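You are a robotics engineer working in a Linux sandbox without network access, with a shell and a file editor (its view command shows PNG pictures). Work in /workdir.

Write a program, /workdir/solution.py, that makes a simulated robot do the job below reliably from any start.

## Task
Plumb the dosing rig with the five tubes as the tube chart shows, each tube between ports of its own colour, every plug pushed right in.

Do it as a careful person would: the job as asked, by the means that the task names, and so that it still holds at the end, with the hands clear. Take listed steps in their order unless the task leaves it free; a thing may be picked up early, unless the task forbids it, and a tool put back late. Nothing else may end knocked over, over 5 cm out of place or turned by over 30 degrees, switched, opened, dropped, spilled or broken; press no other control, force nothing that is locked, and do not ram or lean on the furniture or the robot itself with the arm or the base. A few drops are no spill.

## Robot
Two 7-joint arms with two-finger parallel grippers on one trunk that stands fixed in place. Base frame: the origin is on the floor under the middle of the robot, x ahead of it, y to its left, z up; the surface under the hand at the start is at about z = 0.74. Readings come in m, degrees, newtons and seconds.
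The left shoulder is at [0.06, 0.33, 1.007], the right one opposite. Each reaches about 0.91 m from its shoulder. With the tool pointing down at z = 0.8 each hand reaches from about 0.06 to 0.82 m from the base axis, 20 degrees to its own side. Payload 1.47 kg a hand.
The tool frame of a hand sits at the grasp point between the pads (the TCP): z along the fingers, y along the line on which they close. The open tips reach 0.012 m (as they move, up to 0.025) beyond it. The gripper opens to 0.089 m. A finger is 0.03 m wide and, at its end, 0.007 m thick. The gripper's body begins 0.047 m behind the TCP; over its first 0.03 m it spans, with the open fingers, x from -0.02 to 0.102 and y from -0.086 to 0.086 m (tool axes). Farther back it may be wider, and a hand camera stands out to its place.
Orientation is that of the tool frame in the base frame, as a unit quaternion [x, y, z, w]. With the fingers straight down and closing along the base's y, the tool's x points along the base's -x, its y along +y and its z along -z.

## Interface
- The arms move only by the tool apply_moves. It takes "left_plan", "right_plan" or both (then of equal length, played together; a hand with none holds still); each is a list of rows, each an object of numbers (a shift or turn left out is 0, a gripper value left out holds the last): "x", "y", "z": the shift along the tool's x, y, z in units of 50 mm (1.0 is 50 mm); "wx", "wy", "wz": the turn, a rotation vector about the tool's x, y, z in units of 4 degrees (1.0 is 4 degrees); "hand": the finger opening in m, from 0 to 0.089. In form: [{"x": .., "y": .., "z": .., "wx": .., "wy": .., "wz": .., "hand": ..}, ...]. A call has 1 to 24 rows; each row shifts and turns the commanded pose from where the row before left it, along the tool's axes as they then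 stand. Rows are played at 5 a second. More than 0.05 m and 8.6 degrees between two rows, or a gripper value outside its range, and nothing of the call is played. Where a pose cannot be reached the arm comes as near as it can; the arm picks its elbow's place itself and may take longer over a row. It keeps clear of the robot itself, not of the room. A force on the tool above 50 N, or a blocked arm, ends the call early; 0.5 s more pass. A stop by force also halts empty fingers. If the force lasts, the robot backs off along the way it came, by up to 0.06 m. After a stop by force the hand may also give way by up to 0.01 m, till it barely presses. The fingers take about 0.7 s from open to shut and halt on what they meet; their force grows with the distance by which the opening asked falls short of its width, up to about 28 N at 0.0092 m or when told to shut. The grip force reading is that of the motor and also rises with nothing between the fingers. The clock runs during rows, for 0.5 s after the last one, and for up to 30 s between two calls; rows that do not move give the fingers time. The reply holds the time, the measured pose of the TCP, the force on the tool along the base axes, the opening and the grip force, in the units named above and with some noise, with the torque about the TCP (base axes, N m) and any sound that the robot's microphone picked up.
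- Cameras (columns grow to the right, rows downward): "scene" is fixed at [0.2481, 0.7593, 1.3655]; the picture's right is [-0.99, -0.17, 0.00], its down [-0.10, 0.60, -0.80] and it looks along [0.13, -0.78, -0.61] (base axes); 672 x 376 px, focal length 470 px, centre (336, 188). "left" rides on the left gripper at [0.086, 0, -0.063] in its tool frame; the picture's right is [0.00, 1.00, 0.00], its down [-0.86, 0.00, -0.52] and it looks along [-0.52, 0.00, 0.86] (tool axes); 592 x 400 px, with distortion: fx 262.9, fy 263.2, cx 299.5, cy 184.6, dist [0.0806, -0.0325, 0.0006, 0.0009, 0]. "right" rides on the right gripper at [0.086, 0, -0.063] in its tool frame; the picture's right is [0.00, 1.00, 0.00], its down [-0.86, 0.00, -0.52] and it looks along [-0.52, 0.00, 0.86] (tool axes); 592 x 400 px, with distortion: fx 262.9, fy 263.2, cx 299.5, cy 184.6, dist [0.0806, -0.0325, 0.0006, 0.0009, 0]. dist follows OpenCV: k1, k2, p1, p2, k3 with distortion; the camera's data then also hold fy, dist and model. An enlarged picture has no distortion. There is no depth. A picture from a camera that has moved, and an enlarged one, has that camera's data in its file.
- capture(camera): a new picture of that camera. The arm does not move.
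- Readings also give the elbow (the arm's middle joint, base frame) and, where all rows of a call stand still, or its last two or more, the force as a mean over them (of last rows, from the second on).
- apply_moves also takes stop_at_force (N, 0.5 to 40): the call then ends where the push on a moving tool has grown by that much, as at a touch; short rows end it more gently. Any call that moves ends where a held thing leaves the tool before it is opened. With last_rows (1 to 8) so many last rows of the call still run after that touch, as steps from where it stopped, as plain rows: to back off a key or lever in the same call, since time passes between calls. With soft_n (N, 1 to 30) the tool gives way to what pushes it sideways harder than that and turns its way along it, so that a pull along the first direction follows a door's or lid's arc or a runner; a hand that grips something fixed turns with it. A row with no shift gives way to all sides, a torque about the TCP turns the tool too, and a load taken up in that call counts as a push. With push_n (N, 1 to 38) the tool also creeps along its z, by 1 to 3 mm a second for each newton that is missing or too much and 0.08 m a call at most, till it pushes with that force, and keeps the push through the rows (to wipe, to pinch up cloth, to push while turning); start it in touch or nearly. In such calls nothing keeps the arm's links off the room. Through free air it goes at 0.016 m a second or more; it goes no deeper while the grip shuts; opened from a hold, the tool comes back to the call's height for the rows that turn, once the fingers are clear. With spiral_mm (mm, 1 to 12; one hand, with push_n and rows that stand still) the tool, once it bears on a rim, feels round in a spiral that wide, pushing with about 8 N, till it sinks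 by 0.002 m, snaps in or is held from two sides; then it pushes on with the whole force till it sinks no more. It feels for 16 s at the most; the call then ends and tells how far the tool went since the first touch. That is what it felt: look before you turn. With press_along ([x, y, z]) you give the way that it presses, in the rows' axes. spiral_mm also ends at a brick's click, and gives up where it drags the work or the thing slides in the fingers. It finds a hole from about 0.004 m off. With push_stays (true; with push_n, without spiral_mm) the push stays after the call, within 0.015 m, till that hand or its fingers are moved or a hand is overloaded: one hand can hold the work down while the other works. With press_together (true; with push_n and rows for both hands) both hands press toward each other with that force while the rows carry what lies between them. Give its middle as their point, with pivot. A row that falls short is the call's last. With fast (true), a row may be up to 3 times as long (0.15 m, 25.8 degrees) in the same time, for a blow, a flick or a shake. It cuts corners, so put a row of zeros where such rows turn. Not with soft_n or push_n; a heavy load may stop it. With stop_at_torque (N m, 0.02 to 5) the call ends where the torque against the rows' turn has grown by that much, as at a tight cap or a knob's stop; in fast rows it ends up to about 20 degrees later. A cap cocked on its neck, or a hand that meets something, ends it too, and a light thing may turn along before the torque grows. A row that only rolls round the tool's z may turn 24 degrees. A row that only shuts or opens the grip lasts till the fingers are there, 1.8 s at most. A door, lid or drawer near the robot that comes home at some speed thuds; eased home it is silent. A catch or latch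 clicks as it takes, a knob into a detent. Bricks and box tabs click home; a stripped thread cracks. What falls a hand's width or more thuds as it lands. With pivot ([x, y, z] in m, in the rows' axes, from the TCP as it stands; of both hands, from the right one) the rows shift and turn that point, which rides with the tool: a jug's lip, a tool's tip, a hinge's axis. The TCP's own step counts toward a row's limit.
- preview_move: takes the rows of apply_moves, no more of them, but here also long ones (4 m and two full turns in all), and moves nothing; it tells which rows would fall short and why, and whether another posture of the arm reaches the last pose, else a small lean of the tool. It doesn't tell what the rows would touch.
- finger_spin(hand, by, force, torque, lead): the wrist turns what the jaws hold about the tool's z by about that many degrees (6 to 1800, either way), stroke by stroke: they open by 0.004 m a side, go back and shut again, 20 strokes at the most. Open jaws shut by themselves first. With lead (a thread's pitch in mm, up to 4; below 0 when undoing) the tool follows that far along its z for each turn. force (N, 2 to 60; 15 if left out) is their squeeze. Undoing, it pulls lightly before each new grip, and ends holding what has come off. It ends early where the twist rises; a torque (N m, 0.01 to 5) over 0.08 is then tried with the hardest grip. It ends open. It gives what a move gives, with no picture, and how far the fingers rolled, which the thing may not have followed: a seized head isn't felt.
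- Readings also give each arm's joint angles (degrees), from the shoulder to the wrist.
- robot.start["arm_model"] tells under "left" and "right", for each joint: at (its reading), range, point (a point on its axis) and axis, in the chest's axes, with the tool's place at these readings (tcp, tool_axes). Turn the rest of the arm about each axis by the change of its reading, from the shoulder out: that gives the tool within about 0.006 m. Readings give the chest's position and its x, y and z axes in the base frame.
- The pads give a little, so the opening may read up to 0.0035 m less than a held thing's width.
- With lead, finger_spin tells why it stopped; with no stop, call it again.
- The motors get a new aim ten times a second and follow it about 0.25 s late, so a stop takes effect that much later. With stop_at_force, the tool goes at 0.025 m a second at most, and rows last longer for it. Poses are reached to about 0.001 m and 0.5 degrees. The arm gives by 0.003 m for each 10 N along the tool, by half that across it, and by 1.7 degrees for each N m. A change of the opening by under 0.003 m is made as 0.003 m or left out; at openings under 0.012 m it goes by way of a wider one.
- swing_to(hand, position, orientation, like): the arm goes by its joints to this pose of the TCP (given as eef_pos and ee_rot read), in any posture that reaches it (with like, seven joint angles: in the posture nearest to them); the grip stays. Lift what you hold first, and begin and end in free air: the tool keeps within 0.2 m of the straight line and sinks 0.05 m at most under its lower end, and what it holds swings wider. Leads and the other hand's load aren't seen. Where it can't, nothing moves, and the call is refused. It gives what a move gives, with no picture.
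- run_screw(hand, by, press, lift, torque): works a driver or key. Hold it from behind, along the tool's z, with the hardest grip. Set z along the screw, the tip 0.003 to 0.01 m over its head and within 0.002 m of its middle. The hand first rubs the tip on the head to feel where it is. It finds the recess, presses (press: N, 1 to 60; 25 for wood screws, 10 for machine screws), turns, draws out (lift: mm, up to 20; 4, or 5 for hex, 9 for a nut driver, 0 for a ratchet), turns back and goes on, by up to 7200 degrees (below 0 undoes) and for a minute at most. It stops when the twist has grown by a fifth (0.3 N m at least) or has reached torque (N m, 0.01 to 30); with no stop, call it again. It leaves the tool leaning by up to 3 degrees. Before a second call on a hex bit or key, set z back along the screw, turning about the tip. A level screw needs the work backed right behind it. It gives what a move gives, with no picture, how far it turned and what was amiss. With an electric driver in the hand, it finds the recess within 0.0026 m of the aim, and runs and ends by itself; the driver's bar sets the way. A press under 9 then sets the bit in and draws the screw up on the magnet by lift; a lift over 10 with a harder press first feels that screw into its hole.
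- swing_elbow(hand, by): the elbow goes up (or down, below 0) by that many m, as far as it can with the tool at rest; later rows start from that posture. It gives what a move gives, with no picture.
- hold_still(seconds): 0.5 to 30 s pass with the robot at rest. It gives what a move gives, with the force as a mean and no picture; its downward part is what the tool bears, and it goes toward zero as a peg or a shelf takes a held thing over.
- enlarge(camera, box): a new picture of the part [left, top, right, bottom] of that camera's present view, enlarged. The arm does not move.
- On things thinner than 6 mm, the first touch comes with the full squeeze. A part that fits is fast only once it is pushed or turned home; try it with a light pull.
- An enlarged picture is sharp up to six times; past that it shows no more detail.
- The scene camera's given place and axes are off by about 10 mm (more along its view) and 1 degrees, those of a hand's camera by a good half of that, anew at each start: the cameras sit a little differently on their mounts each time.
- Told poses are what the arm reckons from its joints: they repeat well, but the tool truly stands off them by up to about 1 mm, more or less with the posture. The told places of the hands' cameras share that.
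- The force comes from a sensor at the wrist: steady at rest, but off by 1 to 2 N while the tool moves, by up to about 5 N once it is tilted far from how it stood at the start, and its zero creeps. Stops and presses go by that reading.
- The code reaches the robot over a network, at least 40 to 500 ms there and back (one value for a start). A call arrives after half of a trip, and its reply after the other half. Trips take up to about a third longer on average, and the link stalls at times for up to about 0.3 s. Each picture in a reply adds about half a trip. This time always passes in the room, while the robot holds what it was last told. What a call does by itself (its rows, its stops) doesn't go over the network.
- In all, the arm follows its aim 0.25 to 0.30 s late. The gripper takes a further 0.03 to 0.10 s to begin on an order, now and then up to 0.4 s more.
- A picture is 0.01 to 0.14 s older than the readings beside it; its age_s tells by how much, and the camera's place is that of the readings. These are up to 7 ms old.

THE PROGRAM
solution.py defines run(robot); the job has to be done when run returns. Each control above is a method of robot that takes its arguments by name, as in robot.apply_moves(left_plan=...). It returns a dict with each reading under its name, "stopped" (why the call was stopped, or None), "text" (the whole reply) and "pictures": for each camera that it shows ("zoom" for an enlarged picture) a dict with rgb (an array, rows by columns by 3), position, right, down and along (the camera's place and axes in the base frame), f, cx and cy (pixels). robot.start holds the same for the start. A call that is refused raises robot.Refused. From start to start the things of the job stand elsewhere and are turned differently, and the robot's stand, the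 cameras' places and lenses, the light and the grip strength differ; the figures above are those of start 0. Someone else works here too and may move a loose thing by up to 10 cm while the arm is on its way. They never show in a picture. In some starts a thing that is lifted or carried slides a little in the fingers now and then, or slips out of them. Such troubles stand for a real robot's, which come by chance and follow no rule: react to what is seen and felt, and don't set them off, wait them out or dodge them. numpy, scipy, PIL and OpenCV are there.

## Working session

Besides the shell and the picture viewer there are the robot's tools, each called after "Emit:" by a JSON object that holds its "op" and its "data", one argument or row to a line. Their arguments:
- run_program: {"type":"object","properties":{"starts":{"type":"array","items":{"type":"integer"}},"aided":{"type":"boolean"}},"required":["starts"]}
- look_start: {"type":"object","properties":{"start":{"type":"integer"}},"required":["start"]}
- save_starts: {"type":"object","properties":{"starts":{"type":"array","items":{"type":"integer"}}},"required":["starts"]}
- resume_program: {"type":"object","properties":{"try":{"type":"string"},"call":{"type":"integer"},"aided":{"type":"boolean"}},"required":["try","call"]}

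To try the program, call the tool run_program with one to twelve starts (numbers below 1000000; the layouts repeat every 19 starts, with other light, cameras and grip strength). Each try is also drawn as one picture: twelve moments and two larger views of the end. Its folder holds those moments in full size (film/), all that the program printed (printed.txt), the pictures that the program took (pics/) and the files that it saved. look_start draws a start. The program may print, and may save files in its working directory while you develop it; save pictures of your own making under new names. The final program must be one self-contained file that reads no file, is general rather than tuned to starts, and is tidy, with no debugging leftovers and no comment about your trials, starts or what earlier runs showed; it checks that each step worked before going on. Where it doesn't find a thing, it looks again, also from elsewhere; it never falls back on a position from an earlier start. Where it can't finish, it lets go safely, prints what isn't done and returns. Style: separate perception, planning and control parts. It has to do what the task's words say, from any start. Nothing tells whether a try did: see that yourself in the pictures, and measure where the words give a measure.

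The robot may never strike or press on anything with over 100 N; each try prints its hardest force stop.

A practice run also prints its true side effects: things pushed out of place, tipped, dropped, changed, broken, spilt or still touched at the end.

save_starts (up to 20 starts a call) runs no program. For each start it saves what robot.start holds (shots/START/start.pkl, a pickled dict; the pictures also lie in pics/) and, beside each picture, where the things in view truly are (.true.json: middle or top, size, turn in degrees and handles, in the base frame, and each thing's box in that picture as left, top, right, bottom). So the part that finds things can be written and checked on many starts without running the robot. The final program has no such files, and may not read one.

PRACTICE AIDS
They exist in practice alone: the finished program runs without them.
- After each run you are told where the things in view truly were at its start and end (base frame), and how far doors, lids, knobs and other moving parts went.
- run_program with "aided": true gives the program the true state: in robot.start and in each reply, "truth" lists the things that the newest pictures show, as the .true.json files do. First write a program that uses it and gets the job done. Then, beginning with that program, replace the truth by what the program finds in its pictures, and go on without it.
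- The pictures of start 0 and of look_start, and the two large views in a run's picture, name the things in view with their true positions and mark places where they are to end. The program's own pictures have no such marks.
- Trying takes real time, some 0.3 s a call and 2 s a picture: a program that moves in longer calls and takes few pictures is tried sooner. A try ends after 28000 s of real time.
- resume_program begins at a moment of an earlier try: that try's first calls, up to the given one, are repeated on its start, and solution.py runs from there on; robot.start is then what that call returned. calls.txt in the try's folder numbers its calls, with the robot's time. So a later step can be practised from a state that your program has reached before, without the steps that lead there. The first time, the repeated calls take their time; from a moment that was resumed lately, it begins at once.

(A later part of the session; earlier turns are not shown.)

Emit:
{"op": "look_start", "data": {
  "start": 1
}}

```text
t: 0.0
left_eef_pos: [0.3881, 0.053, 1.0813]
left_ee_rot: [-0.001, 1.0, 0.0, 0.0]
left_wrist_force: [0.0, 0.0, 0.0]
left_ft_torque: [0.0, 0.0, 0.0]
left_opening: 0.0887
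left_grasp_force: 0.1
left_joint angles: [32.7, -9.6, 6.8, 108.5, 1.1, 81.1, -140.8]
left_elbow: [0.059, 0.3228, 1.3049]
right_eef_pos: [0.4187, -0.3304, 1.0477]
right_ee_rot: [-0.001, 1.0, 0.0, 0.0]
right_wrist_force: [0.0, 0.0, 0.0]
right_ft_torque: [0.0, 0.0, 0.0]
right_opening: 0.0887
right_grasp_force: 0.0
right_joint angles: [-64.9, -39.9, 47.5, 124.8, 28.3, 85.4, 152.4]
right_elbow: [0.0271, -0.1679, 1.2541]
chest position: [0.0001, 0.0001, 1.0069]
chest axes: [[1.0, 0.0004, 0.0], [-0.0004, 1.0, 0.0], [0.0, 0.0, 1.0]]
pictures: runs/002_start1/pics/000_scene.png, runs/002_start1/pics/000_right.png, runs/002_start1/pics/000_left.png
```

View /workdir/runs/002_start1/pics/000_scene.png

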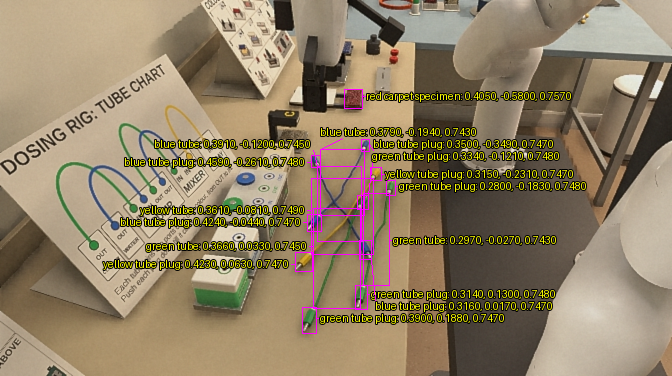

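View /workdir/dev/m_scene_2.png

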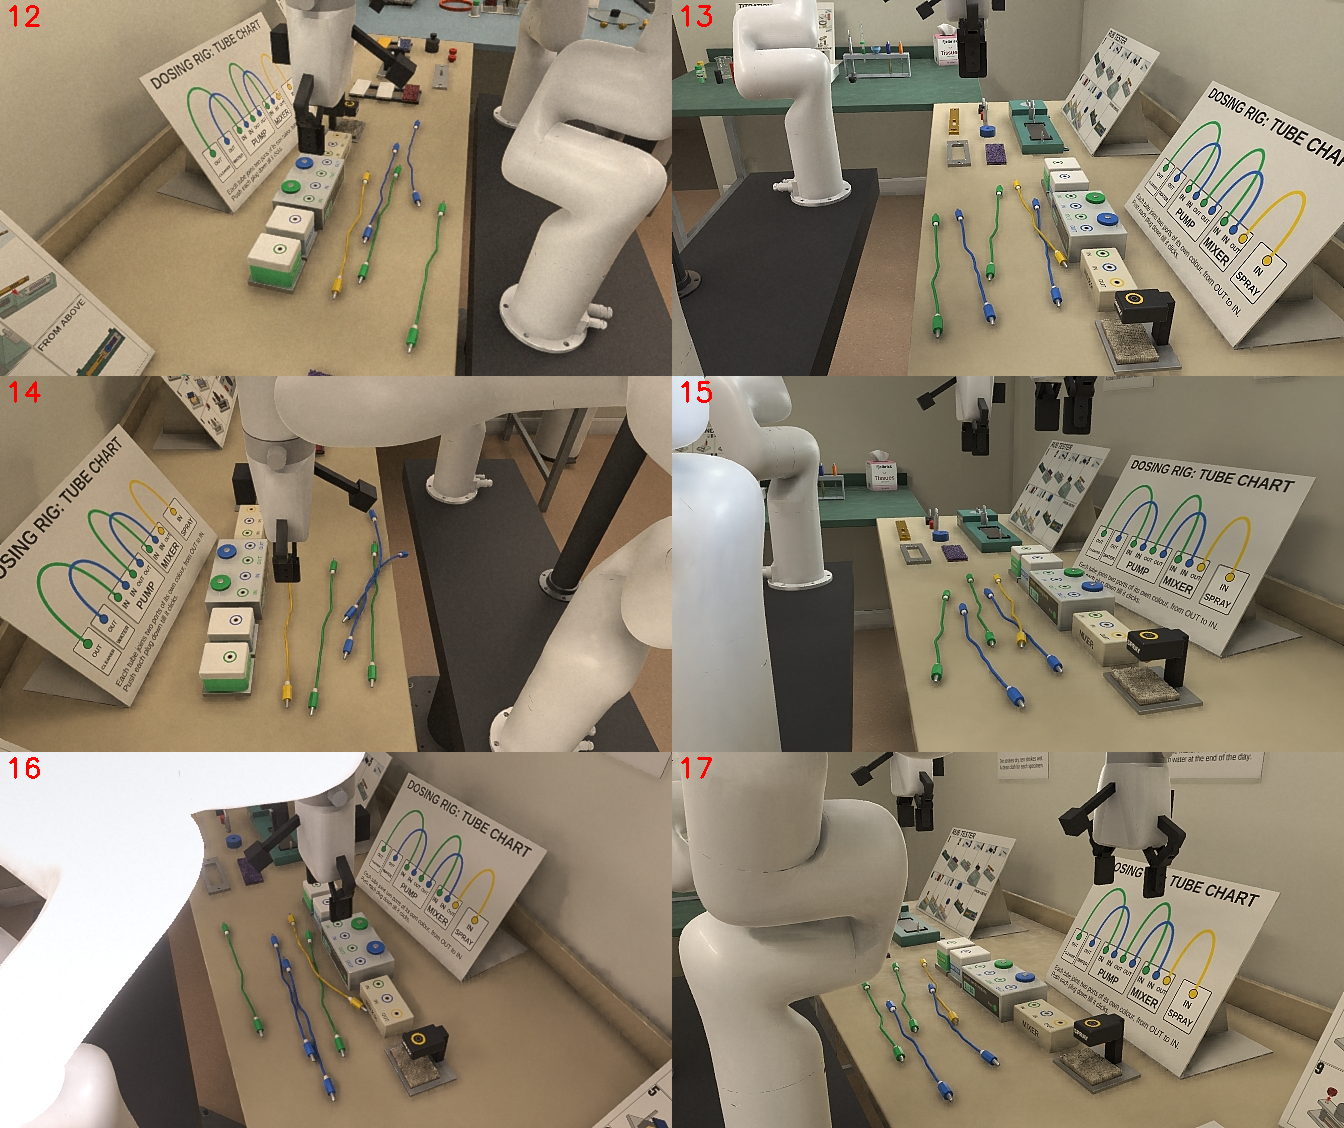

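```bash
cd /workdir; cat > dev/base.py <<'E'
import numpy as np, cv2, time, pickle
from scipy.spatial.transform import Rotation as Rot
def pose(r,h): return np.array(r[h+'_eef_pos']), Rot.from_quat(r[h+'_ee_rot']).as_matrix()
def rows_to(p0,R0,p1,R1,n=None,step=0.04,turn=7.5):
    rv=Rot.from_matrix(R0.T@R1).as_rotvec()
    if n is None: n=int(max(1,np.ceil(np.linalg.norm(p1-p0)/step),np.ceil(np.degrees(np.linalg.norm(rv))/turn)))
    rows=[];R=R0
    for i in range(n):
        d=R.T@(p1-p0)/n/0.05; w=np.degrees(rv)/n/4
        rows.append(dict(x=d[0],y=d[1],z=d[2],wx=w[0],wy=w[1],wz=w[2]))
        R=R@Rot.from_rotvec(rv/n).as_matrix()
    return [{k:float(v) for k,v in r.items()} for r in rows]
DOWN=np.diag([-1.,1,-1])
def rz(a): return Rot.from_euler('z',a,degrees=True).as_matrix()
def ry(a): return Rot.from_euler('y',a,degrees=True).as_matrix()
def rx(a): return Rot.from_euler('x',a,degrees=True).as_matrix()
class B:
    def __init__(s,robot): s.robot=robot; s.r=robot.start; s.shots=[]
    def go(s,h,p,R,hand=None,step=0.04,**kw):
        p0,R0=pose(s.r,h)
        rows=rows_to(p0,R0,np.array(p,float),R,step=step)
        if hand is not None: rows[0]['hand']=hand
        for i in range(0,len(rows),24):
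            t=time.time()
            s.r=s.robot.apply_moves(**{h+'_plan':rows[i:i+24]},**kw)
        q,Q=pose(s.r,h)
        print(h,'t',s.r['t'],'wall %.1f'%(time.time()-t),'err',np.round((q-p)*1000,1),np.round(np.degrees(Rot.from_matrix(Q.T@R).magnitude()),2),s.r['stopped'],s.r[h+'_wrist_force'],s.r[h+'_joint angles'],list(s.r.get('pictures',{})))
        return s.r
    def grip(s,h,w):
        s.r=s.robot.apply_moves(**{h+'_plan':[{'hand':w}]})
        print('grip',s.r[h+'_opening'],s.r[h+'_grasp_force'],s.r[h+'_wrist_force'])
    def shot(s,cam,box=None):
        t=time.time()
        r=s.robot.capture(camera=cam) if box is None else s.robot.enlarge(camera=cam,box=box)
        p=r['pictures'][cam if box is None else 'zoom']
        d={k:p[k] for k in p.keys()}; d['rgb']=np.array(p['rgb']); d['cam']=cam; d['box']=box
        d['read']={k:v for k,v in r.items() if k!='pictures'}
        s.shots.append(d); print('shot',len(s.shots)-1,cam,'wall %.1f'%(time.time()-t),d['rgb'].shape)
        return d
    def save(s): pickle.dump(s.shots,open('shots.pkl','wb'))
E
cat dev/base.py > solution.py; cat >> solution.py <<'E'
def run(robot):
    b=B(robot)
    print([a for a in dir(robot) if not a.startswith('_')])
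    b.go('right',[0.39,-0.3,1.05],DOWN)
    print(b.r['text']); print(type(b.r), type(b.r['pictures']))
    b.go('left',[0.40,0.25,1.0],ry(31)@DOWN)
    d=b.shot('left'); print(d['read'])
    b.go('left',[0.40,0.26,0.86],ry(20)@DOWN)
    b.shot('left'); d=b.shot('left',[200,50,400,200]); print({k:v for k,v in d.items() if k!='rgb'})
    b.go('left',[0.50,0.2,0.92],DOWN)
    b.shot('left')
    b.go('left',[0.50,0.1,0.92],DOWN)
    b.shot('left')
    b.shot('left',[150,50,450,250])
    b.go('left',[0.50,0.0,0.92],DOWN)
    b.shot('left')
    b.go('left',[0.44,0.0,0.92],DOWN)
    b.shot('left')
    b.go('left',[0.44,0.2,0.92],DOWN)
    b.shot('left')
    b.shot('scene',[200,100,420,360])
    b.save()
E
```

```text
(no output)
```

Emit:
{"op": "run_program", "data": {
  "starts": [0],
  "aided": true
}}

```text
start 0: the program ran to its end; ended at 16 s after 18 calls; force stops 0; side effects: none; picture: runs/003_start0/film.png
truly, at the start (base frame, m): green tube middle [0.272, 0.068, 0.744]; green tube plug middle [0.291, 0.224, 0.747], turned -7.0 degrees; green tube plug middle [0.25, -0.087, 0.748], turned -175.0 degrees; blue tube middle [0.26, -0.07, 0.743]; blue tube plug middle [0.254, 0.087, 0.747], turned 173.0 degrees; blue tube plug middle [0.268, -0.227, 0.747], turned 22.0 degrees; green tube middle [0.332, 0.103, 0.743]; green tube plug middle [0.334, 0.26, 0.747], turned 178.0 degrees; green tube plug middle [0.331, -0.054, 0.747], turned 1.0 degrees; blue tube middle [0.339, -0.037, 0.743]; blue tube plug middle [0.346, 0.12, 0.747], turned 173.0 degrees; blue tube plug middle [0.333, -0.194, 0.747], turned 4.0 degrees; yellow tube middle [0.391, 0.171, 0.743]; yellow tube plug middle [0.382, 0.328, 0.747], turned 177.0 degrees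; yellow tube plug middle [0.401, 0.014, 0.747], turned 8.0 degrees; purple carpet specimen middle [0.36, 0.525, 0.745], turned -92.0 degrees
truly, at the end (base frame, m): green tube middle [0.272, 0.068, 0.744]; green tube plug middle [0.291, 0.224, 0.747], turned -7.0 degrees; green tube plug middle [0.25, -0.087, 0.748], turned -175.0 degrees; blue tube middle [0.26, -0.07, 0.743]; blue tube plug middle [0.254, 0.087, 0.747], turned 173.0 degrees; blue tube plug middle [0.268, -0.227, 0.747], turned 22.0 degrees; green tube middle [0.332, 0.103, 0.743]; green tube plug middle [0.334, 0.26, 0.747], turned 178.0 degrees; green tube plug middle [0.331, -0.054, 0.747], turned 1.0 degrees; blue tube middle [0.339, -0.037, 0.743]; blue tube plug middle [0.346, 0.12, 0.747], turned 173.0 degrees; blue tube plug middle [0.333, -0.194, 0.747], turned 4.0 degrees; yellow tube middle [0.391, 0.171, 0.743]; yellow tube plug middle [0.382, 0.328, 0.747], turned 177.0 degrees; yellow tube plug middle [0.401, 0.014, 0.747], turned 8.0 degrees; red carpet specimen middle [0.355, -0.43, 0.757], turned -88.0 degrees
], 'size': [0.015, 0.015, 0.048], 'yaw': 22.0, 'tilt': 90, 'foot_top_z': [0.74, 0.755]}, {'name': 'green tube', 'centre': [0.332, 0.103, 0.743], 'corners': [[0.334, 0.238, 0.747], [0.331, -0.032, 0.747], [0.331, -0.032, 0.747], [0.334, 0.238, 0.747]], 'top_z': 0.747}, {'name': 'green tube plug', 'centre': [0.334, 0.26, 0.747], 'size': [0.015, 0.015, 0.048], 'yaw': 178.0, 'tilt': 90, 'foot_top_z': [0.74, 0.755]}, {'name': 'green tube plug', 'centre': [0.331, -0.054, 0.747], 'size': [0.015, 0.015, 0.048], 'yaw': 1.0, 'tilt': 90, 'foot_top_z': [0.74, 0.755]}, {'name': 'blue tube', 'centre': [0.339, -0.037, 0.743], 'corners': [[0.334, -0.172, 0.747], [0.334, -0.172, 0.747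], [0.345, 0.098, 0.747], [0.345, 0.098, 0.747]], 'top_z': 0.747}, {'name': 'blue tube plug', 'centre': [0.346, 0.12, 0.747], 'size': [0.015, 0.015, 0.048], 'yaw': 173.0, 'tilt': 90, 'foot_top_z': [0.74, 0.755]}, {'name': 'blue tube plug', 'centre': [0.333, -0.194, 0.747], 'size': [0.015, 0.015, 0.048], 'yaw': 4.0, 'tilt': 90, 'foot_top_z': [0.74, 0.755]}, {'name': 'yellow tube', 'centre': [0.391, 0.171, 0.743], 'corners': [[0.383, 0.306, 0.747], [0.399, 0.036, 0.747], [0.399, 0.036, 0.747], [0.383, 0.306, 0.747]], 'top_z': 0.747}, {'name': 'yellow tube plug', 'centre': [0.382, 0.328, 0.747], 'size': [0.015, 0.015, 0.048], 'yaw': 177.0, 'tilt': 90, 'foot_top_z': [0.74, 0.755]}, {'name': 'yellow tube plug', 'centre': [0.401, 0.014, 0.747], 'size': [0.015, 0.015, 0.048], 'yaw': 8.0, 'tilt': 90, 'foot_top_z': [0.74, 0.755]}, {'name': 'purple carpet specimen', 'centre': [0.36, 0.525, 0.745], 'size': [0.13, 0.05, 0.01], 'yaw': -92.0, 'tilt': 0, 'foot_top_z': [0.74, 0.75]}]}}
left t 8.0 wall 1.3 err [-0.1 -0.2  1.2] 0.26 None [-0.3, 0.2, -0.2] [54.3, 1.1, -38.1, 123.8, 1.0, 55.3, -164.1] []
shot 3 left wall 0.7 (400, 592, 3)
left t 9.6 wall 1.2 err [-0.2  1.   0.1] 0.49 None [-0.5, 0.2, -0.2] [63.6, 9.2, -37.5, 116.1, 6.4, 56.3, -157.2] []
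shot 4 left wall 0.7 (400, 592, 3)
shot 5 left wall 0.7 (399, 592, 3)
left t 11.7 wall 1.0 err [-0.3 -0.8 -0.9] 0.11 None [0.2, 0.0, -0.1] [64.0, 20.2, -30.8, 102.2, 11.7, 60.8, -151.1] []
shot 6 left wall 0.8 (400, 592, 3)
left t 13.2 wall 0.9 err [-0.4  0.2  0.5] 0.34 None [-0.2, 0.1, -0.2] [69.2, 10.0, -29.7, 114.2, 5.9, 57.0, -143.5] []
shot 7 left wall 0.7 (400, 592, 3)
left t 15.2 wall 1.0 err [-0.6  0.   0.3] 0.53 None [-0.2, 0.4, 0.0] [62.7, -12.9, -42.2, 135.0, -10.4, 55.5, -152.6] []
shot 8 left wall 0.7 (400, 592, 3)
shot 9 scene wall 0.6 (376, 672, 3)
```

```bash
cd /workdir/runs/003_start0; ls . pics; cut -c1-400 printed.txt | head -60; cat calls.txt | cut -c1-200
```

```text
.:
calls.txt
film
film.png
pics
printed.txt
shots.pkl
solution.py

pics:
000_left.json
000_left.png
000_right.json
000_right.png
000_scene.json
000_scene.png
003_left.json
003_left.png
006_left.json
006_left.png
007_zoom.json
007_zoom.png
009_left.json
009_left.png
011_left.json
011_left.png
012_zoom.json
012_zoom.png
015_left.json
015_left.png
017_left.json
017_left.png
019_left.json
019_left.png
020_zoom.json
020_zoom.png
['Refused', 'start']
right t 2.1 wall 1.2 err [ 0.  -0.4 -0.9] 0.28 None [-0.2, 0.3, -0.2] [25.8, -30.3, -16.2, 130.3, -8.0, 79.1, -166.8] []
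t: 2.1
left_eef_pos: [0.3837, 0.2586, 1.0545]
left_ee_rot: [0.0, 1.0, -0.001, 0.0]
left_wrist_force: [0.0, 0.2, -0.3]
left_ft_torque: [-0.03, -0.01, 0.0]
left_opening: 0.0887
left_grasp_force: 0.0
left_joint angles: [50.7, -34.1, -28.8, 129.1, -15.8, 81.9, -151.4]
left_elbow: [0.0002, 0.444, 1.2749]
right_eef_pos: [0.39, -0.3004, 1.0491]
right_ee_rot: [-0.001, 1.0, 0.002, -0.001]
right_wrist_force: [-0.2, 0.3, -0.2]
right_ft_torque: [-0.04, -0.03, 0.0]
right_opening: 0.0887
right_grasp_force: 0.2
right_joint angles: [25.8, -30.3, -16.2, 130.3, -8.0, 79.1, -166.8]
right_elbow: [-0.0278, -0.3889, 1.285]
right joints allow a turn about the tool's z of: [360.0, -80.0]
chest position: [-0.0001, -0.0001, 1.007]
chest axes: [[1.0, -0.0001, 0.0], [0.0001, 1.0, 0.0], [0.0, 0.0, 1.0]]
<class 'dict'> <class 'dict'>
left t 3.9 wall 1.2 err [ 0.4 -0.1  0.2] 0.31 None [0.0, 0.9, 0.1] [54.2, 1.9, -45.2, 109.2, 5.7, 99.8, -172.0] []
shot 0 left wall 0.8 (400, 592, 3)
{'stopped': None, 'text': 'taken', 'taken': '', 'truth': [{'name': 'green tube', 'centre': [0.272, 0.068, 0.744], 'corners': [[0.253, -0.066, 0.749], [0.253, -0.066, 0.749], [0.288, 0.202, 0.747], [0.288, 0.202, 0.747]], 'top_z': 0.749}, {'name': 'green tube plug', 'centre': [0.291, 0.224, 0.747], 'size': [0.015, 0.015, 0.048], 'yaw': -7.0, 'tilt': 90, 'foot_top_z': [0.739, 0.756]}, {'name': 'gree
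left t 5.7 wall 0.9 err [-0.8  0.5 -0.6] 0.52 None [0.3, 0.7, -0.4] [52.3, 1.9, -42.9, 132.5, 4.8, 66.5, -173.5] []
shot 1 left wall 0.9 (400, 592, 3)
shot 2 left wall 0.7 (399, 592, 3)
{'position': array([0.3387, 0.2607, 0.9486]), 'right': array([0.0023, 1.    , 0.0012]), 'down': array([ 0.9825, -0.0025,  0.1867]), 'along': array([ 1.867e-01,  8.000e-04, -9.825e-01]), 'f': 711.4, 'cx': 294.9, 'cy': 357.4, 'age_s': 0.02, 'cam': 'left', 'box': [200, 50, 400, 200], 'read': {'stopped': None, 'text': '2.71 times; it has an f, cx and cy of its own', '2.71 times; it has an f, cx and cy
left t 8.0 wall 1.3 err [-0.1 -0.2  1.2] 0.26 None [-0.3, 0.2, -0.2] [54.3, 1.1, -38.1, 123.8, 1.0, 55.3, -164.1] []
shot 3 left wall 0.7 (400, 592, 3)
left t 9.6 wall 1.2 err [-0.2  1.   0.1] 0.49 None [-0.5, 0.2, -0.2] [63.6, 9.2, -37.5, 116.1, 6.4, 56.3, -157.2] []
shot 4 left wall 0.7 (400, 592, 3)
shot 5 left wall 0.7 (399, 592, 3)
left t 11.7 wall 1.0 err [-0.3 -0.8 -0.9] 0.11 None [0.2, 0.0, -0.1] [64.0, 20.2, -30.8, 102.2, 11.7, 60.8, -151.1] []
shot 6 left wall 0.8 (400, 592, 3)
left t 13.2 wall 0.9 err [-0.4  0.2  0.5] 0.34 None [-0.2, 0.1, -0.2] [69.2, 10.0, -29.7, 114.2, 5.9, 57.0, -143.5] []
shot 7 left wall 0.7 (400, 592, 3)
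left t 15.2 wall 1.0 err [-0.6  0.   0.3] 0.53 None [-0.2, 0.4, 0.0] [62.7, -12.9, -42.2, 135.0, -10.4, 55.5, -152.6] []
shot 8 left wall 0.7 (400, 592, 3)
shot 9 scene wall 0.6 (376, 672, 3)
1 2.1 s apply_moves
2 3.9 s apply_moves
3 4.0 s capture
4 5.7 s apply_moves
5 5.9 s capture
6 6.3 s enlarge
7 8.0 s apply_moves
8 8.2 s capture
9 9.6 s apply_moves
10 9.9 s capture
11 10.2 s enlarge
12 11.7 s apply_moves
13 11.9 s capture
14 13.2 s apply_moves
15 13.4 s capture
16 15.2 s apply_moves
17 15.4 s capture
18 15.8 s enlarge
```

```bash
cd /workdir; cat > dev/shots.py <<'E'
import pickle,sys,numpy as np,cv2
S=pickle.load(open(sys.argv[1]+'/shots.pkl','rb'))
idx=[int(a) for a in sys.argv[2].split(',')] if len(sys.argv)>2 else range(len(S))
nc=int(sys.argv[3]) if len(sys.argv)>3 else 2
ims=[]
for i in idx:
    im=cv2.resize(S[i]['rgb'][:,:,::-1],(592,400)).copy(); cv2.putText(im,str(i),(5,25),0,0.8,(0,0,255),2); ims.append(im)
while len(ims)%nc: ims.append(ims[0]*0)
cv2.imwrite('dev/v.png',np.vstack([np.hstack(ims[i:i+nc]) for i in range(0,len(ims),nc)]))
E
python3 dev/shots.py runs/003_start0 0,1,2,4,5,7
```

```text
(no output)
```

View /workdir/dev/v.png

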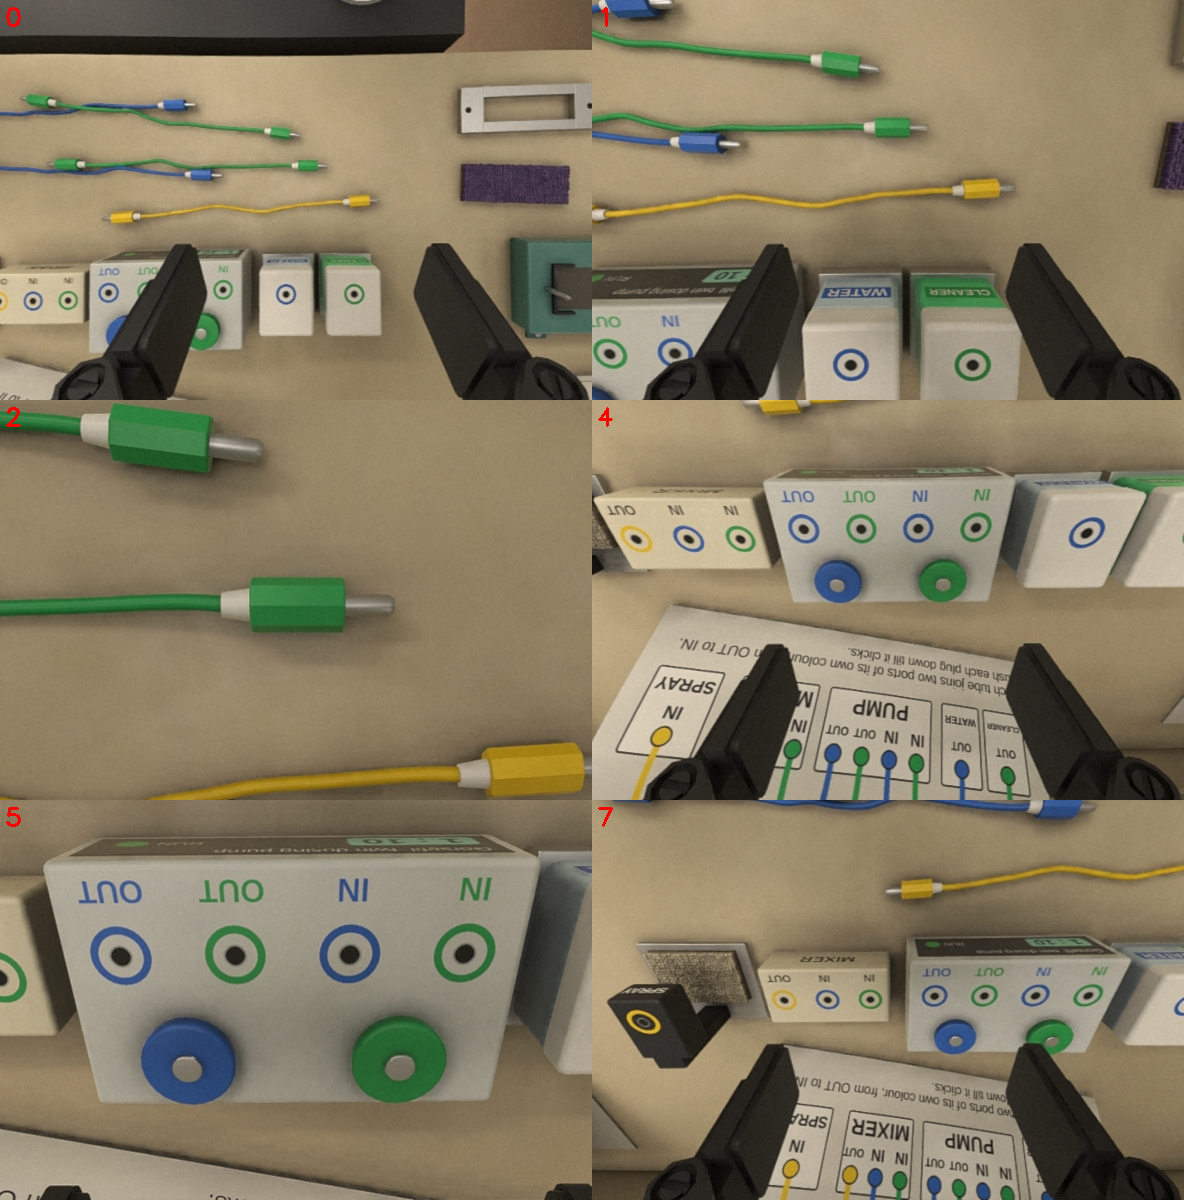

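```bash
cd /workdir; cat > dev/cam.py <<'E'
import numpy as np, cv2
def rays(d,uv):
    uv=np.asarray(uv,float).reshape(-1,1,2)
    K=np.array([[d['f'],0,d['cx']],[0,d.get('fy',d['f']),d['cy']],[0,0,1]])
    n=cv2.undistortPoints(uv,K,np.asarray(d.get('dist',np.zeros(5)),float)).reshape(-1,2)
    R=np.array([d['right'],d['down'],d['along']]).T
    v=np.c_[n,np.ones(len(n))]@R.T
    return v/np.linalg.norm(v,axis=1)[:,None]
def proj(d,P):
    R=np.array([d['right'],d['down'],d['along']])
    K=np.array([[d['f'],0,d['cx']],[0,d.get('fy',d['f']),d['cy']],[0,0,1]])
    c=(np.asarray(P,float).reshape(-1,3)-d['position'])@R.T
    return cv2.projectPoints(c,np.zeros(3),np.zeros(3),K,np.asarray(d.get('dist',np.zeros(5)),float))[0].reshape(-1,2)
def tri(obs):
    A=np.zeros((3,3));b=np.zeros(3)
    for d,uv in obs:
        v=rays(d,uv)[0];M=np.eye(3)-np.outer(v,v);A+=M;b+=M@d['position']
    P=np.linalg.solve(A,b)
    return P,[np.round(proj(d,P)[0]-uv,1) for d,uv in obs]
def onz(d,uv,z):
    v=rays(d,uv); return d['position']+v*((z-d['position'][2])/v[:,2])[:,None]
E
cat > dev/t1.py <<'E'
import pickle,sys; sys.path.insert(0,'dev')
from cam import *
S=pickle.load(open('runs/003_start0/shots.pkl','rb'))
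def rings(im):
    hsv=cv2.cvtColor(im,cv2.COLOR_RGB2HSV); f=im.astype(float)
    out=[]
    r,g,b=f[...,0],f[...,1],f[...,2]; s=r+g+b+1
    for name,m in dict(g=(g-np.maximum(r,b))/s>0.03,b=(b-r)/s>0.03,y=((r+g)/2-b)/s>0.2).items():
        cs,h=cv2.findContours(m.astype(np.uint8),cv2.RETR_CCOMP,cv2.CHAIN_APPROX_NONE)
        for c,hh in zip(cs,h[0] if h is not None else []):
            if hh[3]>=0 and len(c)>15:
                e=cv2.fitEllipse(c); 
                if e[1][0]/e[1][1]>0.5: out.append((name,np.round(e[0],1).tolist(),np.round(e[1],1).tolist()))
    return sorted(out,key=lambda o:o[1][0])
for i in [0,1,3,4,6,7,8]: print(i,rings(S[i]['rgb']))
E
python3 dev/t1.py
```

```text
0 [('b', [32.6, 300.6], [15.1, 15.5]), ('g', [67.8, 300.0], [14.2, 14.9]), ('b', [108.1, 292.4], [15.0, 15.9]), ('g', [200.3, 333.1], [10.4, 10.9]), ('g', [222.7, 289.3], [13.9, 14.6]), ('b', [285.6, 293.9], [15.3, 16.0]), ('g', [353.8, 293.6], [15.0, 15.3])]
1 [('g', [17.6, 353.3], [20.2, 26.1]), ('g', [21.9, 321.3], [6.2, 7.3]), ('b', [241.3, 292.4], [7.3, 12.2]), ('b', [255.0, 292.2], [6.1, 8.6]), ('b', [258.4, 364.5], [24.6, 27.1]), ('b', [263.6, 292.9], [5.3, 8.6]), ('b', [273.6, 291.7], [7.7, 9.7]), ('g', [380.2, 364.5], [24.0, 26.9])]
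3 [('g', [20.5, 136.5], [15.6, 26.3]), ('b', [67.8, 93.2], [6.5, 9.1]), ('b', [71.9, 126.2], [18.5, 28.9]), ('b', [116.5, 184.3], [11.9, 17.7]), ('g', [131.9, 94.1], [5.5, 8.7]), ('g', [132.1, 126.7], [18.3, 26.4]), ('b', [191.2, 127.3], [19.8, 25.2]), ('b', [225.6, 184.1], [16.1, 19.1]), ('g', [225.9, 184.0], [12.1, 14.5]), ('g', [248.7, 127.7], [20.1, 22.8]), ('b', [347.7, 134.9], [21.8, 24.4]), ('g', [456.3, 133.8], [19.7, 27.6])]
4 [('y', [44.0, 138.6], [17.4, 27.9]), ('b', [96.2, 138.5], [17.4, 26.3]), ('g', [148.1, 138.6], [17.3, 23.9]), ('b', [211.4, 128.7], [20.3, 24.6]), ('b', [215.9, 96.2], [6.4, 8.4]), ('b', [244.9, 184.9], [12.2, 15.3]), ('g', [268.8, 128.4], [20.6, 22.3]), ('g', [277.1, 96.3], [6.0, 7.6]), ('b', [325.9, 128.0], [21.3, 22.8]), ('g', [350.8, 184.1], [12.2, 14.6]), ('b', [350.9, 184.1], [16.4, 19.2]), ('g', [383.5, 127.1], [19.7, 24.1]), ('b', [494.4, 132.4], [20.0, 30.0])]
6 [('y', [175.6, 140.1], [18.9, 24.2]), ('b', [225.6, 140.0], [19.0, 22.3]), ('g', [274.8, 139.8], [18.6, 20.5]), ('b', [349.5, 129.1], [21.0, 23.8]), ('b', [363.5, 96.5], [6.9, 7.5]), ('b', [373.1, 185.5], [13.0, 15.8]), ('g', [407.7, 128.1], [19.5, 24.8]), ('g', [426.3, 95.3], [6.2, 8.0]), ('b', [467.9, 126.9], [19.4, 27.5]), ('g', [484.8, 184.7], [11.7, 16.7]), ('b', [485.0, 184.8], [15.5, 21.1]), ('g', [529.9, 125.8], [17.9, 29.0])]
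7 [('y', [51.3, 221.8], [11.8, 22.7]), ('y', [191.9, 199.8], [15.6, 20.1]), ('b', [235.2, 199.2], [15.3, 18.9]), ('g', [278.0, 199.0], [14.4, 17.7]), ('b', [342.2, 195.5], [16.3, 19.5]), ('b', [353.7, 172.0], [6.2, 6.5]), ('b', [363.3, 240.7], [9.7, 13.2]), ('g', [391.8, 195.2], [15.2, 19.7]), ('b', [443.1, 195.2], [15.4, 21.4]), ('g', [459.4, 241.4], [9.2, 13.7]), ('g', [495.7, 195.0], [14.4, 22.4])]
8 [('g', [53.9, 202.4], [13.2, 22.0]), ('b', [101.1, 174.9], [5.3, 7.2]), ('b', [102.5, 198.9], [14.8, 22.8]), ('b', [138.5, 244.9], [9.8, 14.0]), ('g', [154.7, 198.6], [14.5, 21.3]), ('b', [205.4, 198.2], [15.6, 20.2]), ('b', [234.1, 243.5], [13.2, 16.1]), ('g', [234.2, 243.4], [9.2, 12.1]), ('g', [255.0, 197.9], [15.4, 18.4]), ('b', [340.1, 206.3], [16.8, 20.2]), ('g', [432.4, 206.3], [15.6, 21.8])]
```

```bash
cd /workdir; cat > dev/t2.py <<'E'
import pickle,sys; sys.path.insert(0,'dev')
from cam import *
from scipy.optimize import least_squares
from scipy.spatial.transform import Rotation as Rot
S=pickle.load(open('runs/003_start0/shots.pkl','rb'))
O={'clean':{0:(353.8,293.6),1:(380.2,364.5),3:(456.3,133.8),8:(432.4,206.3)},
'water':{0:(285.6,293.9),1:(258.4,364.5),3:(347.7,134.9),4:(494.4,132.4),8:(340.1,206.3)},
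'pig':{0:(222.7,289.3),3:(248.7,127.7),4:(383.5,127.1),6:(529.9,125.8),7:(495.7,195),8:(255,197.9)},
'pib':{3:(191.2,127.3),4:(325.9,128),6:(467.9,126.9),7:(443.1,195.2),8:(205.4,198.2)},
'pog':{3:(132.1,126.7),4:(268.8,128.4),6:(407.7,128.1),7:(391.8,195.2),8:(154.7,198.6)},
'pob':{0:(108.1,292.4),3:(71.9,126.2),4:(211.4,128.7),6:(349.5,129.1),7:(342.2,195.5),8:(102.5,198.9)},
'mg':{0:(67.8,300),3:(20.5,136.5),4:(148.1,138.6),6:(274.8,139.8),7:(278,199),8:(53.9,202.4)},
'mb':{0:(32.6,300.6),4:(96.2,138.5),6:(225.6,140),7:(235.2,199.2)},
'my':{4:(44,138.6),6:(175.6,140.1),7:(191.9,199.8)},
'kb':{3:(116.5,184.3),4:(244.9,184.9),6:(373.1,185.5),7:(363.3,240.7),8:(138.5,244.9)},
'kg':{0:(200.3,333.1),3:(225.9,184),4:(350.8,184.1),6:(484.8,184.7),7:(459.4,241.4)}}
def corr(d,x):
    R=np.array([d['right'],d['down'],d['along']]).T
    R2=R@Rot.from_rotvec(x[3:]).as_matrix()
    return dict(d,position=d['position']+R@x[:3],right=R2[:,0],down=R2[:,1],along=R2[:,2])
def res(x,pr=False):
    out=[]
    for k,o in O.items():
        ob=[(corr(S[i],x),np.array(uv)) for i,uv in o.items()]
        P,_=tri(ob); e=[proj(d,P)[0]-uv for d,uv in ob]; out+=list(np.ravel(e))
        if pr: print(k,np.round(P,4),np.round(np.abs(e).max(),2))
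    return np.r_[out,x[:3]/0.005*0.5,x[3:]/0.01*0.5]
res(np.zeros(6),True)
s=least_squares(res,np.zeros(6),x_scale=0.01); print(s.x[:3]*1000,np.degrees(s.x[3:])); res(s.x,True)
print('sd',np.sqrt(np.diag(np.linalg.inv(s.jac.T@s.jac)))*0.5)
d=corr(S[2],s.x*0)
print(onz(d,[(221,203),(250,203),(344,203),(395,203),(300,177),(300,231),(370,194),(370,214),(100,199),(100,213)],0.747))
d=corr(S[7],s.x)
print('spray',[onz(d,(51.3,221.8),z) for z in (0.80,0.81,0.82)])
E
python3 dev/t2.py; python3 dev/shots.py runs/003_start0 3,6,8,9
```

```text
clean [0.4802 0.3105 0.8032] 0.46
water [0.4801 0.2349 0.8037] 0.53
pig [0.4781 0.1626 0.794 ] 0.87
pib [0.4782 0.1204 0.7942] 0.87
pog [0.4784 0.0783 0.7941] 0.84
pob [0.4787 0.0363 0.7942] 0.91
mg [ 0.493  -0.0209  0.7782] 0.83
mb [ 0.4931 -0.0611  0.7779] 0.66
my [ 0.4929 -0.1009  0.7787] 0.52
kb [0.5216 0.0575 0.8035] 0.8
kg [0.5211 0.1417 0.8034] 0.77
[ 0.20407333  1.28553805 -1.91423151] [ 0.23653096 -0.0326611   0.24984259]
clean [0.4795 0.3099 0.8062] 0.23
water [0.4795 0.2348 0.8063] 0.37
pig [0.4776 0.1627 0.7962] 0.21
pib [0.4776 0.1206 0.7961] 0.25
pog [0.4776 0.0785 0.796 ] 0.19
pob [0.4777 0.0364 0.7961] 0.45
mg [ 0.4917 -0.0207  0.78  ] 0.43
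mb [ 0.4916 -0.0608  0.7802] 0.27
my [ 0.4916 -0.1007  0.7804] 0.19
kb [0.5208 0.0574 0.8052] 0.37
kg [0.5205 0.1415 0.8055] 0.47
sd [0.00490885 0.00094163 0.00071526 0.0025177  0.00143681 0.00067694]
[[0.33342376 0.24049615 0.747     ]
 [0.33344198 0.24852782 0.747     ]
 [0.33350106 0.27456679 0.747     ]
 [0.33353312 0.28869769 0.747     ]
 [0.32647869 0.2623841  0.747     ]
 [0.34111127 0.26236993 0.747     ]
 [0.33108524 0.28172816 0.747     ]
 [0.33650534 0.28182247 0.747     ]
 [0.33226605 0.20705079 0.747     ]
 [0.3360617  0.20684796 0.747     ]]
spray [array([[ 0.49968618, -0.21409145,  0.8       ]]), array([[ 0.49177156, -0.2025083 ,  0.81      ]]), array([[ 0.48385694, -0.19092514,  0.82      ]])]
```

View /workdir/dev/v.png

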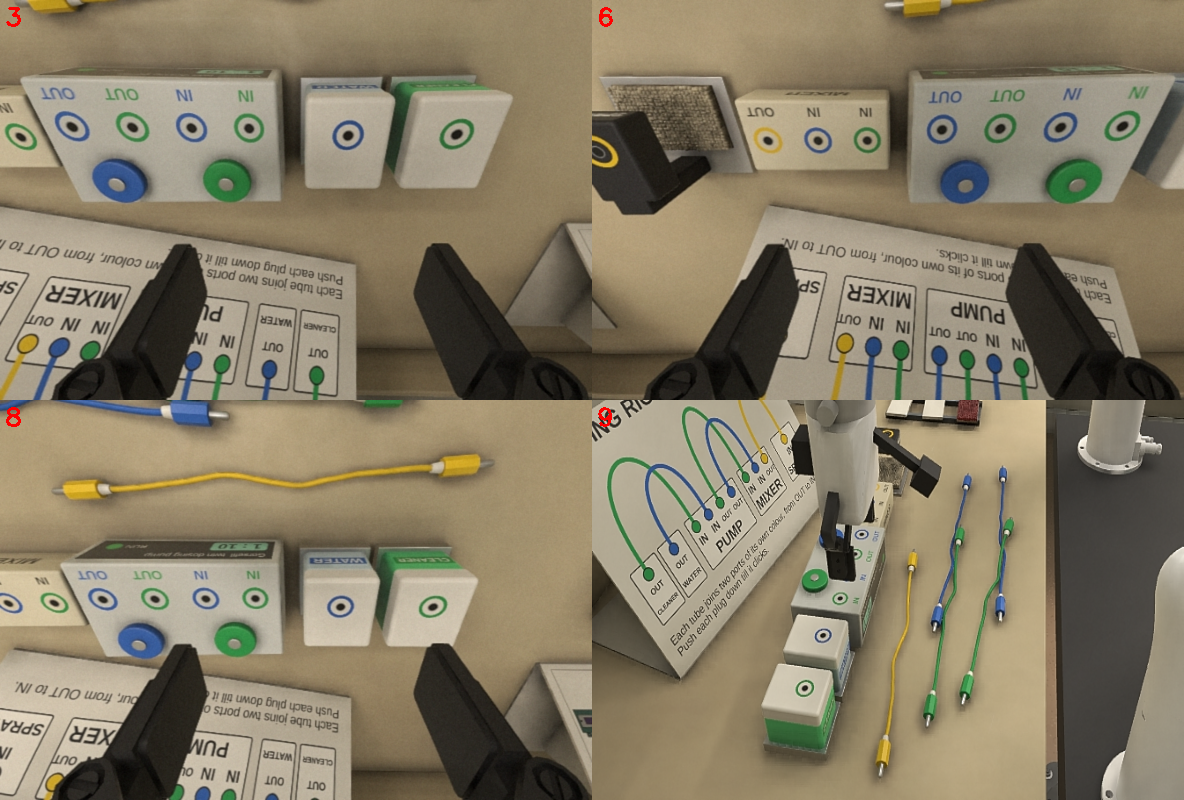

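```bash
cd /workdir; cat > dev/kin.py <<'E'
import numpy as np
from scipy.spatial.transform import Rotation as Rot
def skew(a): return np.array([[0,-a[2],a[1]],[a[2],0,-a[0]],[-a[1],a[0],0]])
class Arm:
    def __init__(s,start,h):
        m=start['arm_model'][h]; C=np.array(start['chest axes']).T; c=np.array(start['chest position'])
        s.q0=np.radians(m['at']); s.lim=np.radians(m['range'])
        s.pt=np.array(m['point'])@C.T+c; s.ax=np.array(m['axis'])@C.T; s.ax/=np.linalg.norm(s.ax,axis=1)[:,None]
        s.tcp=C@m['tcp']+c; s.R=C@np.array(m['tool_axes']).T
        s.K=[skew(a) for a in s.ax]; s.K2=[k@k for k in s.K]
    def fk(s,q):
        R=np.eye(3);t=np.zeros(3);P=[];A=[]
        for i in range(7):
            P.append(R@s.pt[i]+t);A.append(R@s.ax[i])
            d=q[i]-s.q0[i];Q=np.eye(3)+np.sin(d)*s.K[i]+(1-np.cos(d))*s.K2[i]
            t=R@(s.pt[i]-Q@s.pt[i])+t;R=R@Q
        return R@s.tcp+t,R@s.R,np.array(P),np.array(A)
    def ik(s,p,R,q,it=60):
        q=np.array(q,float)
        for k in range(it):
            t,Q,P,A=s.fk(q)
            e=np.r_[p-t,0.25*Rot.from_matrix(R@Q.T).as_rotvec()]
            if np.linalg.norm(e)<2e-4: return q,True
            J=np.r_[np.cross(A,t-P).T,0.25*A.T]
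            dq=J.T@np.linalg.solve(J@J.T+1e-4*np.eye(6),e)
            dq*=min(1,0.4/np.abs(dq).max())
            q=np.clip(q+dq,s.lim[:,0]+0.03,s.lim[:,1]-0.03)
        return q,False
E
cat > dev/t3.py <<'E'
import pickle,sys; sys.path.insert(0,'dev')
from kin import *; from base import *
np.set_printoptions(precision=3,suppress=True,linewidth=200)
s=pickle.load(open('shots/0/start.pkl','rb'))
def ins(theta,az):
    th=np.radians(theta); z=np.array([np.sin(th),0,-np.cos(th)]); x=np.array([np.cos(th),0,np.sin(th)])
    return rz(az)@np.array([x,np.cross(z,x),z]).T
rng=np.random.default_rng(0)
a=Arm(s,'left')
for p,az in [((0.46,0.31,0.825),0),((0.46,0.1,0.815),0),((0.47,-0.06,0.80),0),((0.47,-0.06,0.80),-25),((0.6,0.1,0.815),0),((0.6,-0.2,0.815),0)]:
    print(p,az); sols=[]
    for k in range(60):
        q,ok=a.ik(np.array(p),ins(75,az),rng.uniform(a.lim[:,0],a.lim[:,1])*0.8)
        if ok:
            t,Q,P,A=a.fk(q)
            if P[3][2]>1.1 and abs(q[0])<2 and abs(q[2])<1.6: sols.append((P[5][2],np.degrees(q).round(),P[3],P[5]))
    for x in sorted(sols,key=lambda x:-x[0])[::2]: print('   ',*x[1:])
E
python3 dev/t3.py
```

```text
(0.46, 0.31, 0.825) 0
    [ 112.   64.  -67.  166. -158.   51. -118.] [0.004 0.06  1.119] [0.231 0.243 0.923]
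(0.46, 0.1, 0.815) 0
    [  39.   18.   11.  151. -128.   70.  169.] [0.161 0.236 1.271] [0.241 0.115 0.951]
    [ 86.  54. -25. 146.  59. -64.  25.] [0.1   0.067 1.141] [0.204 0.133 0.812]
    [ 37.  52.  18. 141.  49. -93.  -0.] [0.261 0.16  1.146] [0.202 0.099 0.805]
(0.47, -0.06, 0.8) 0
    [  81.   36.  -20.  123. -105.   56.  161.] [0.112 0.123 1.215] [ 0.25  -0.036  0.933]
    [ 59.  61.  11. 105.  68. -78. -17.] [0.194 0.082 1.103] [ 0.213 -0.082  0.794]
    [ 83.  61. -14. 107.  81. -60. -10.] [0.108 0.052 1.102] [ 0.212 -0.073  0.791]
(0.47, -0.06, 0.8) -25
    [  30.   30.   22.  136. -151.   65.  162.] [0.213 0.218 1.237] [0.281 0.054 0.934]
    [ 32.  60.  28. 126.  25. -87. -21.] [0.284 0.164 1.112] [0.226 0.024 0.795]
    [ 64.  54.  -7. 129.  33. -75.   7.] [0.182 0.091 1.135] [0.24  0.057 0.791]
(0.6, 0.1, 0.815) 0
    [  79.   41.  -46.  126. -137.   40. -173.] [0.14  0.123 1.205] [0.381 0.091 0.952]
    [  81.   43.  -48.  126. -137.   38. -171.] [0.133 0.114 1.198] [0.381 0.088 0.951]
    [  12.   30.   21.  131. -144.   63.  159.] [0.241 0.272 1.236] [0.38  0.128 0.947]
    [ 14.  59.  28. 120.  33. -84. -23.] [0.321 0.24  1.118] [0.343 0.07  0.811]
    [ 58.  55. -20. 126.  43. -63.  11.] [0.216 0.111 1.135] [0.342 0.115 0.807]
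(0.6, -0.2, 0.815) 0
    [  61.   58.   -6.   78. -100.   53.  136.] [0.2   0.093 1.119] [ 0.376 -0.147  0.931]
```

```bash
cd /workdir; cat dev/base.py dev/kin.py > dev/lib.py; cat >> dev/lib.py <<'E'
np.set_printoptions(precision=4,suppress=True,linewidth=200)
def tool_for(a,n,theta):
    th=np.radians(theta); a=np.array(a,float); n=np.array(n,float)
    z=np.cos(th)*a-np.sin(th)*n; x=-np.sin(th)*a-np.cos(th)*n
    return np.array([x,np.cross(z,x),z]).T
def look(eye,target,down=(0,0,-1)):
    al=np.array(target,float)-eye; al/=np.linalg.norm(al); r=np.cross(down,al); r/=np.linalg.norm(r); d=np.cross(al,r)
    Ct=np.array([[0,1,0],[-0.857,0,-0.515],[-0.515,0,0.857]]).T
    R=np.array([r,d,al]).T@Ct.T
    R=Rot.from_matrix(R).as_matrix()
    return np.array(eye)-R@[0.086,0,-0.063],R
def swing(b,h,p,R,like):
    arm=Arm(b.robot.start,h); q,ok=arm.ik(np.array(p),R,np.radians(like)); t=time.time()
    b.r=b.robot.swing_to(hand=h,position=[float(v) for v in p],orientation=Rot.from_matrix(R).as_quat().tolist(),like=np.degrees(q).tolist())
    print('swing',ok,np.degrees(q).round(),b.r[h+'_joint angles'],'t',b.r['t'],'wall %.1f'%(time.time()-t),(pose(b.r,h)[0]-p)*1000,b.r['stopped'])
def extra(r): return [l for l in r['text'].split('\n') if not l.startswith(('left_','right_','chest','t:'))]
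E
cat dev/lib.py > solution.py; cat >> solution.py <<'E'
def run(robot):
    b=B(robot)
    b.go('right',[0.39,-0.35,1.05],DOWN)
    # finger reach
    for w in (0.015,0.035):
        b.go('left',[0.40,0.42,0.775],DOWN,hand=w)
        b.go('left',[0.40,0.42,0.755],DOWN,step=0.002,stop_at_force=3); print(b.r['left_eef_pos'],b.r['left_opening'],extra(b.r))
    b.go('left',[0.40,0.42,0.85],DOWN)
    c=np.array([0.382,0.328,0.7475]); ya=np.radians(177+90)
    a=np.array([np.cos(ya),np.sin(ya),0]); a=a if a[1]>0 else -a
    R=tool_for(a,[0,0,1],75)
    front=c+a*0.010   # front face of body
    # fingertip corner C2 (x=-0.015,z=0.0245) 3 mm behind the front face; C1 1.5 mm over table
    p=front-0.003*a-R@[-0.015,0,0.0245]; c1=p+R@[0.015,0,0.0245]; p[2]+=0.7415-c1[2]
    b.go('left',p+[0,0,0.06],R); b.shot('left')
    b.go('left',p,R,step=0.01); b.shot('left')
    b.grip('left',0.0); b.shot('left'); b.shot('scene',[220,220,420,376])
    b.go('left',p+[0,0,0.06],R,step=0.02); b.shot('left'); b.shot('scene',[180,120,460,376])
    ft=R.T@(front-p); print('front in tool',ft)
    R2=tool_for([0,0,-1],[-1,0,0],75)
    port=np.array([0.4795,0.3099,0.8062])
    b.go('left',p+[0,-0.03,0.15],R); b.shot('scene',[150,60,500,376])
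    swing(b,'left',port+[0,0,0.08]-R2@ft,R2,[80,45,-50,160,-150,55,-150]); b.shot('scene',[150,60,500,376]); b.shot('left')
    b.go('left',port+[0,0,0.02]-R2@ft,R2,step=0.02); b.shot('left'); b.shot('scene',[150,60,500,376]); b.shot('scene',[190,230,310,330])
    print([t for t in b.shots[-1]['read']['truth'] if 'yellow' in t['name']])
    b.save()
E
```

```text
(no output)
```

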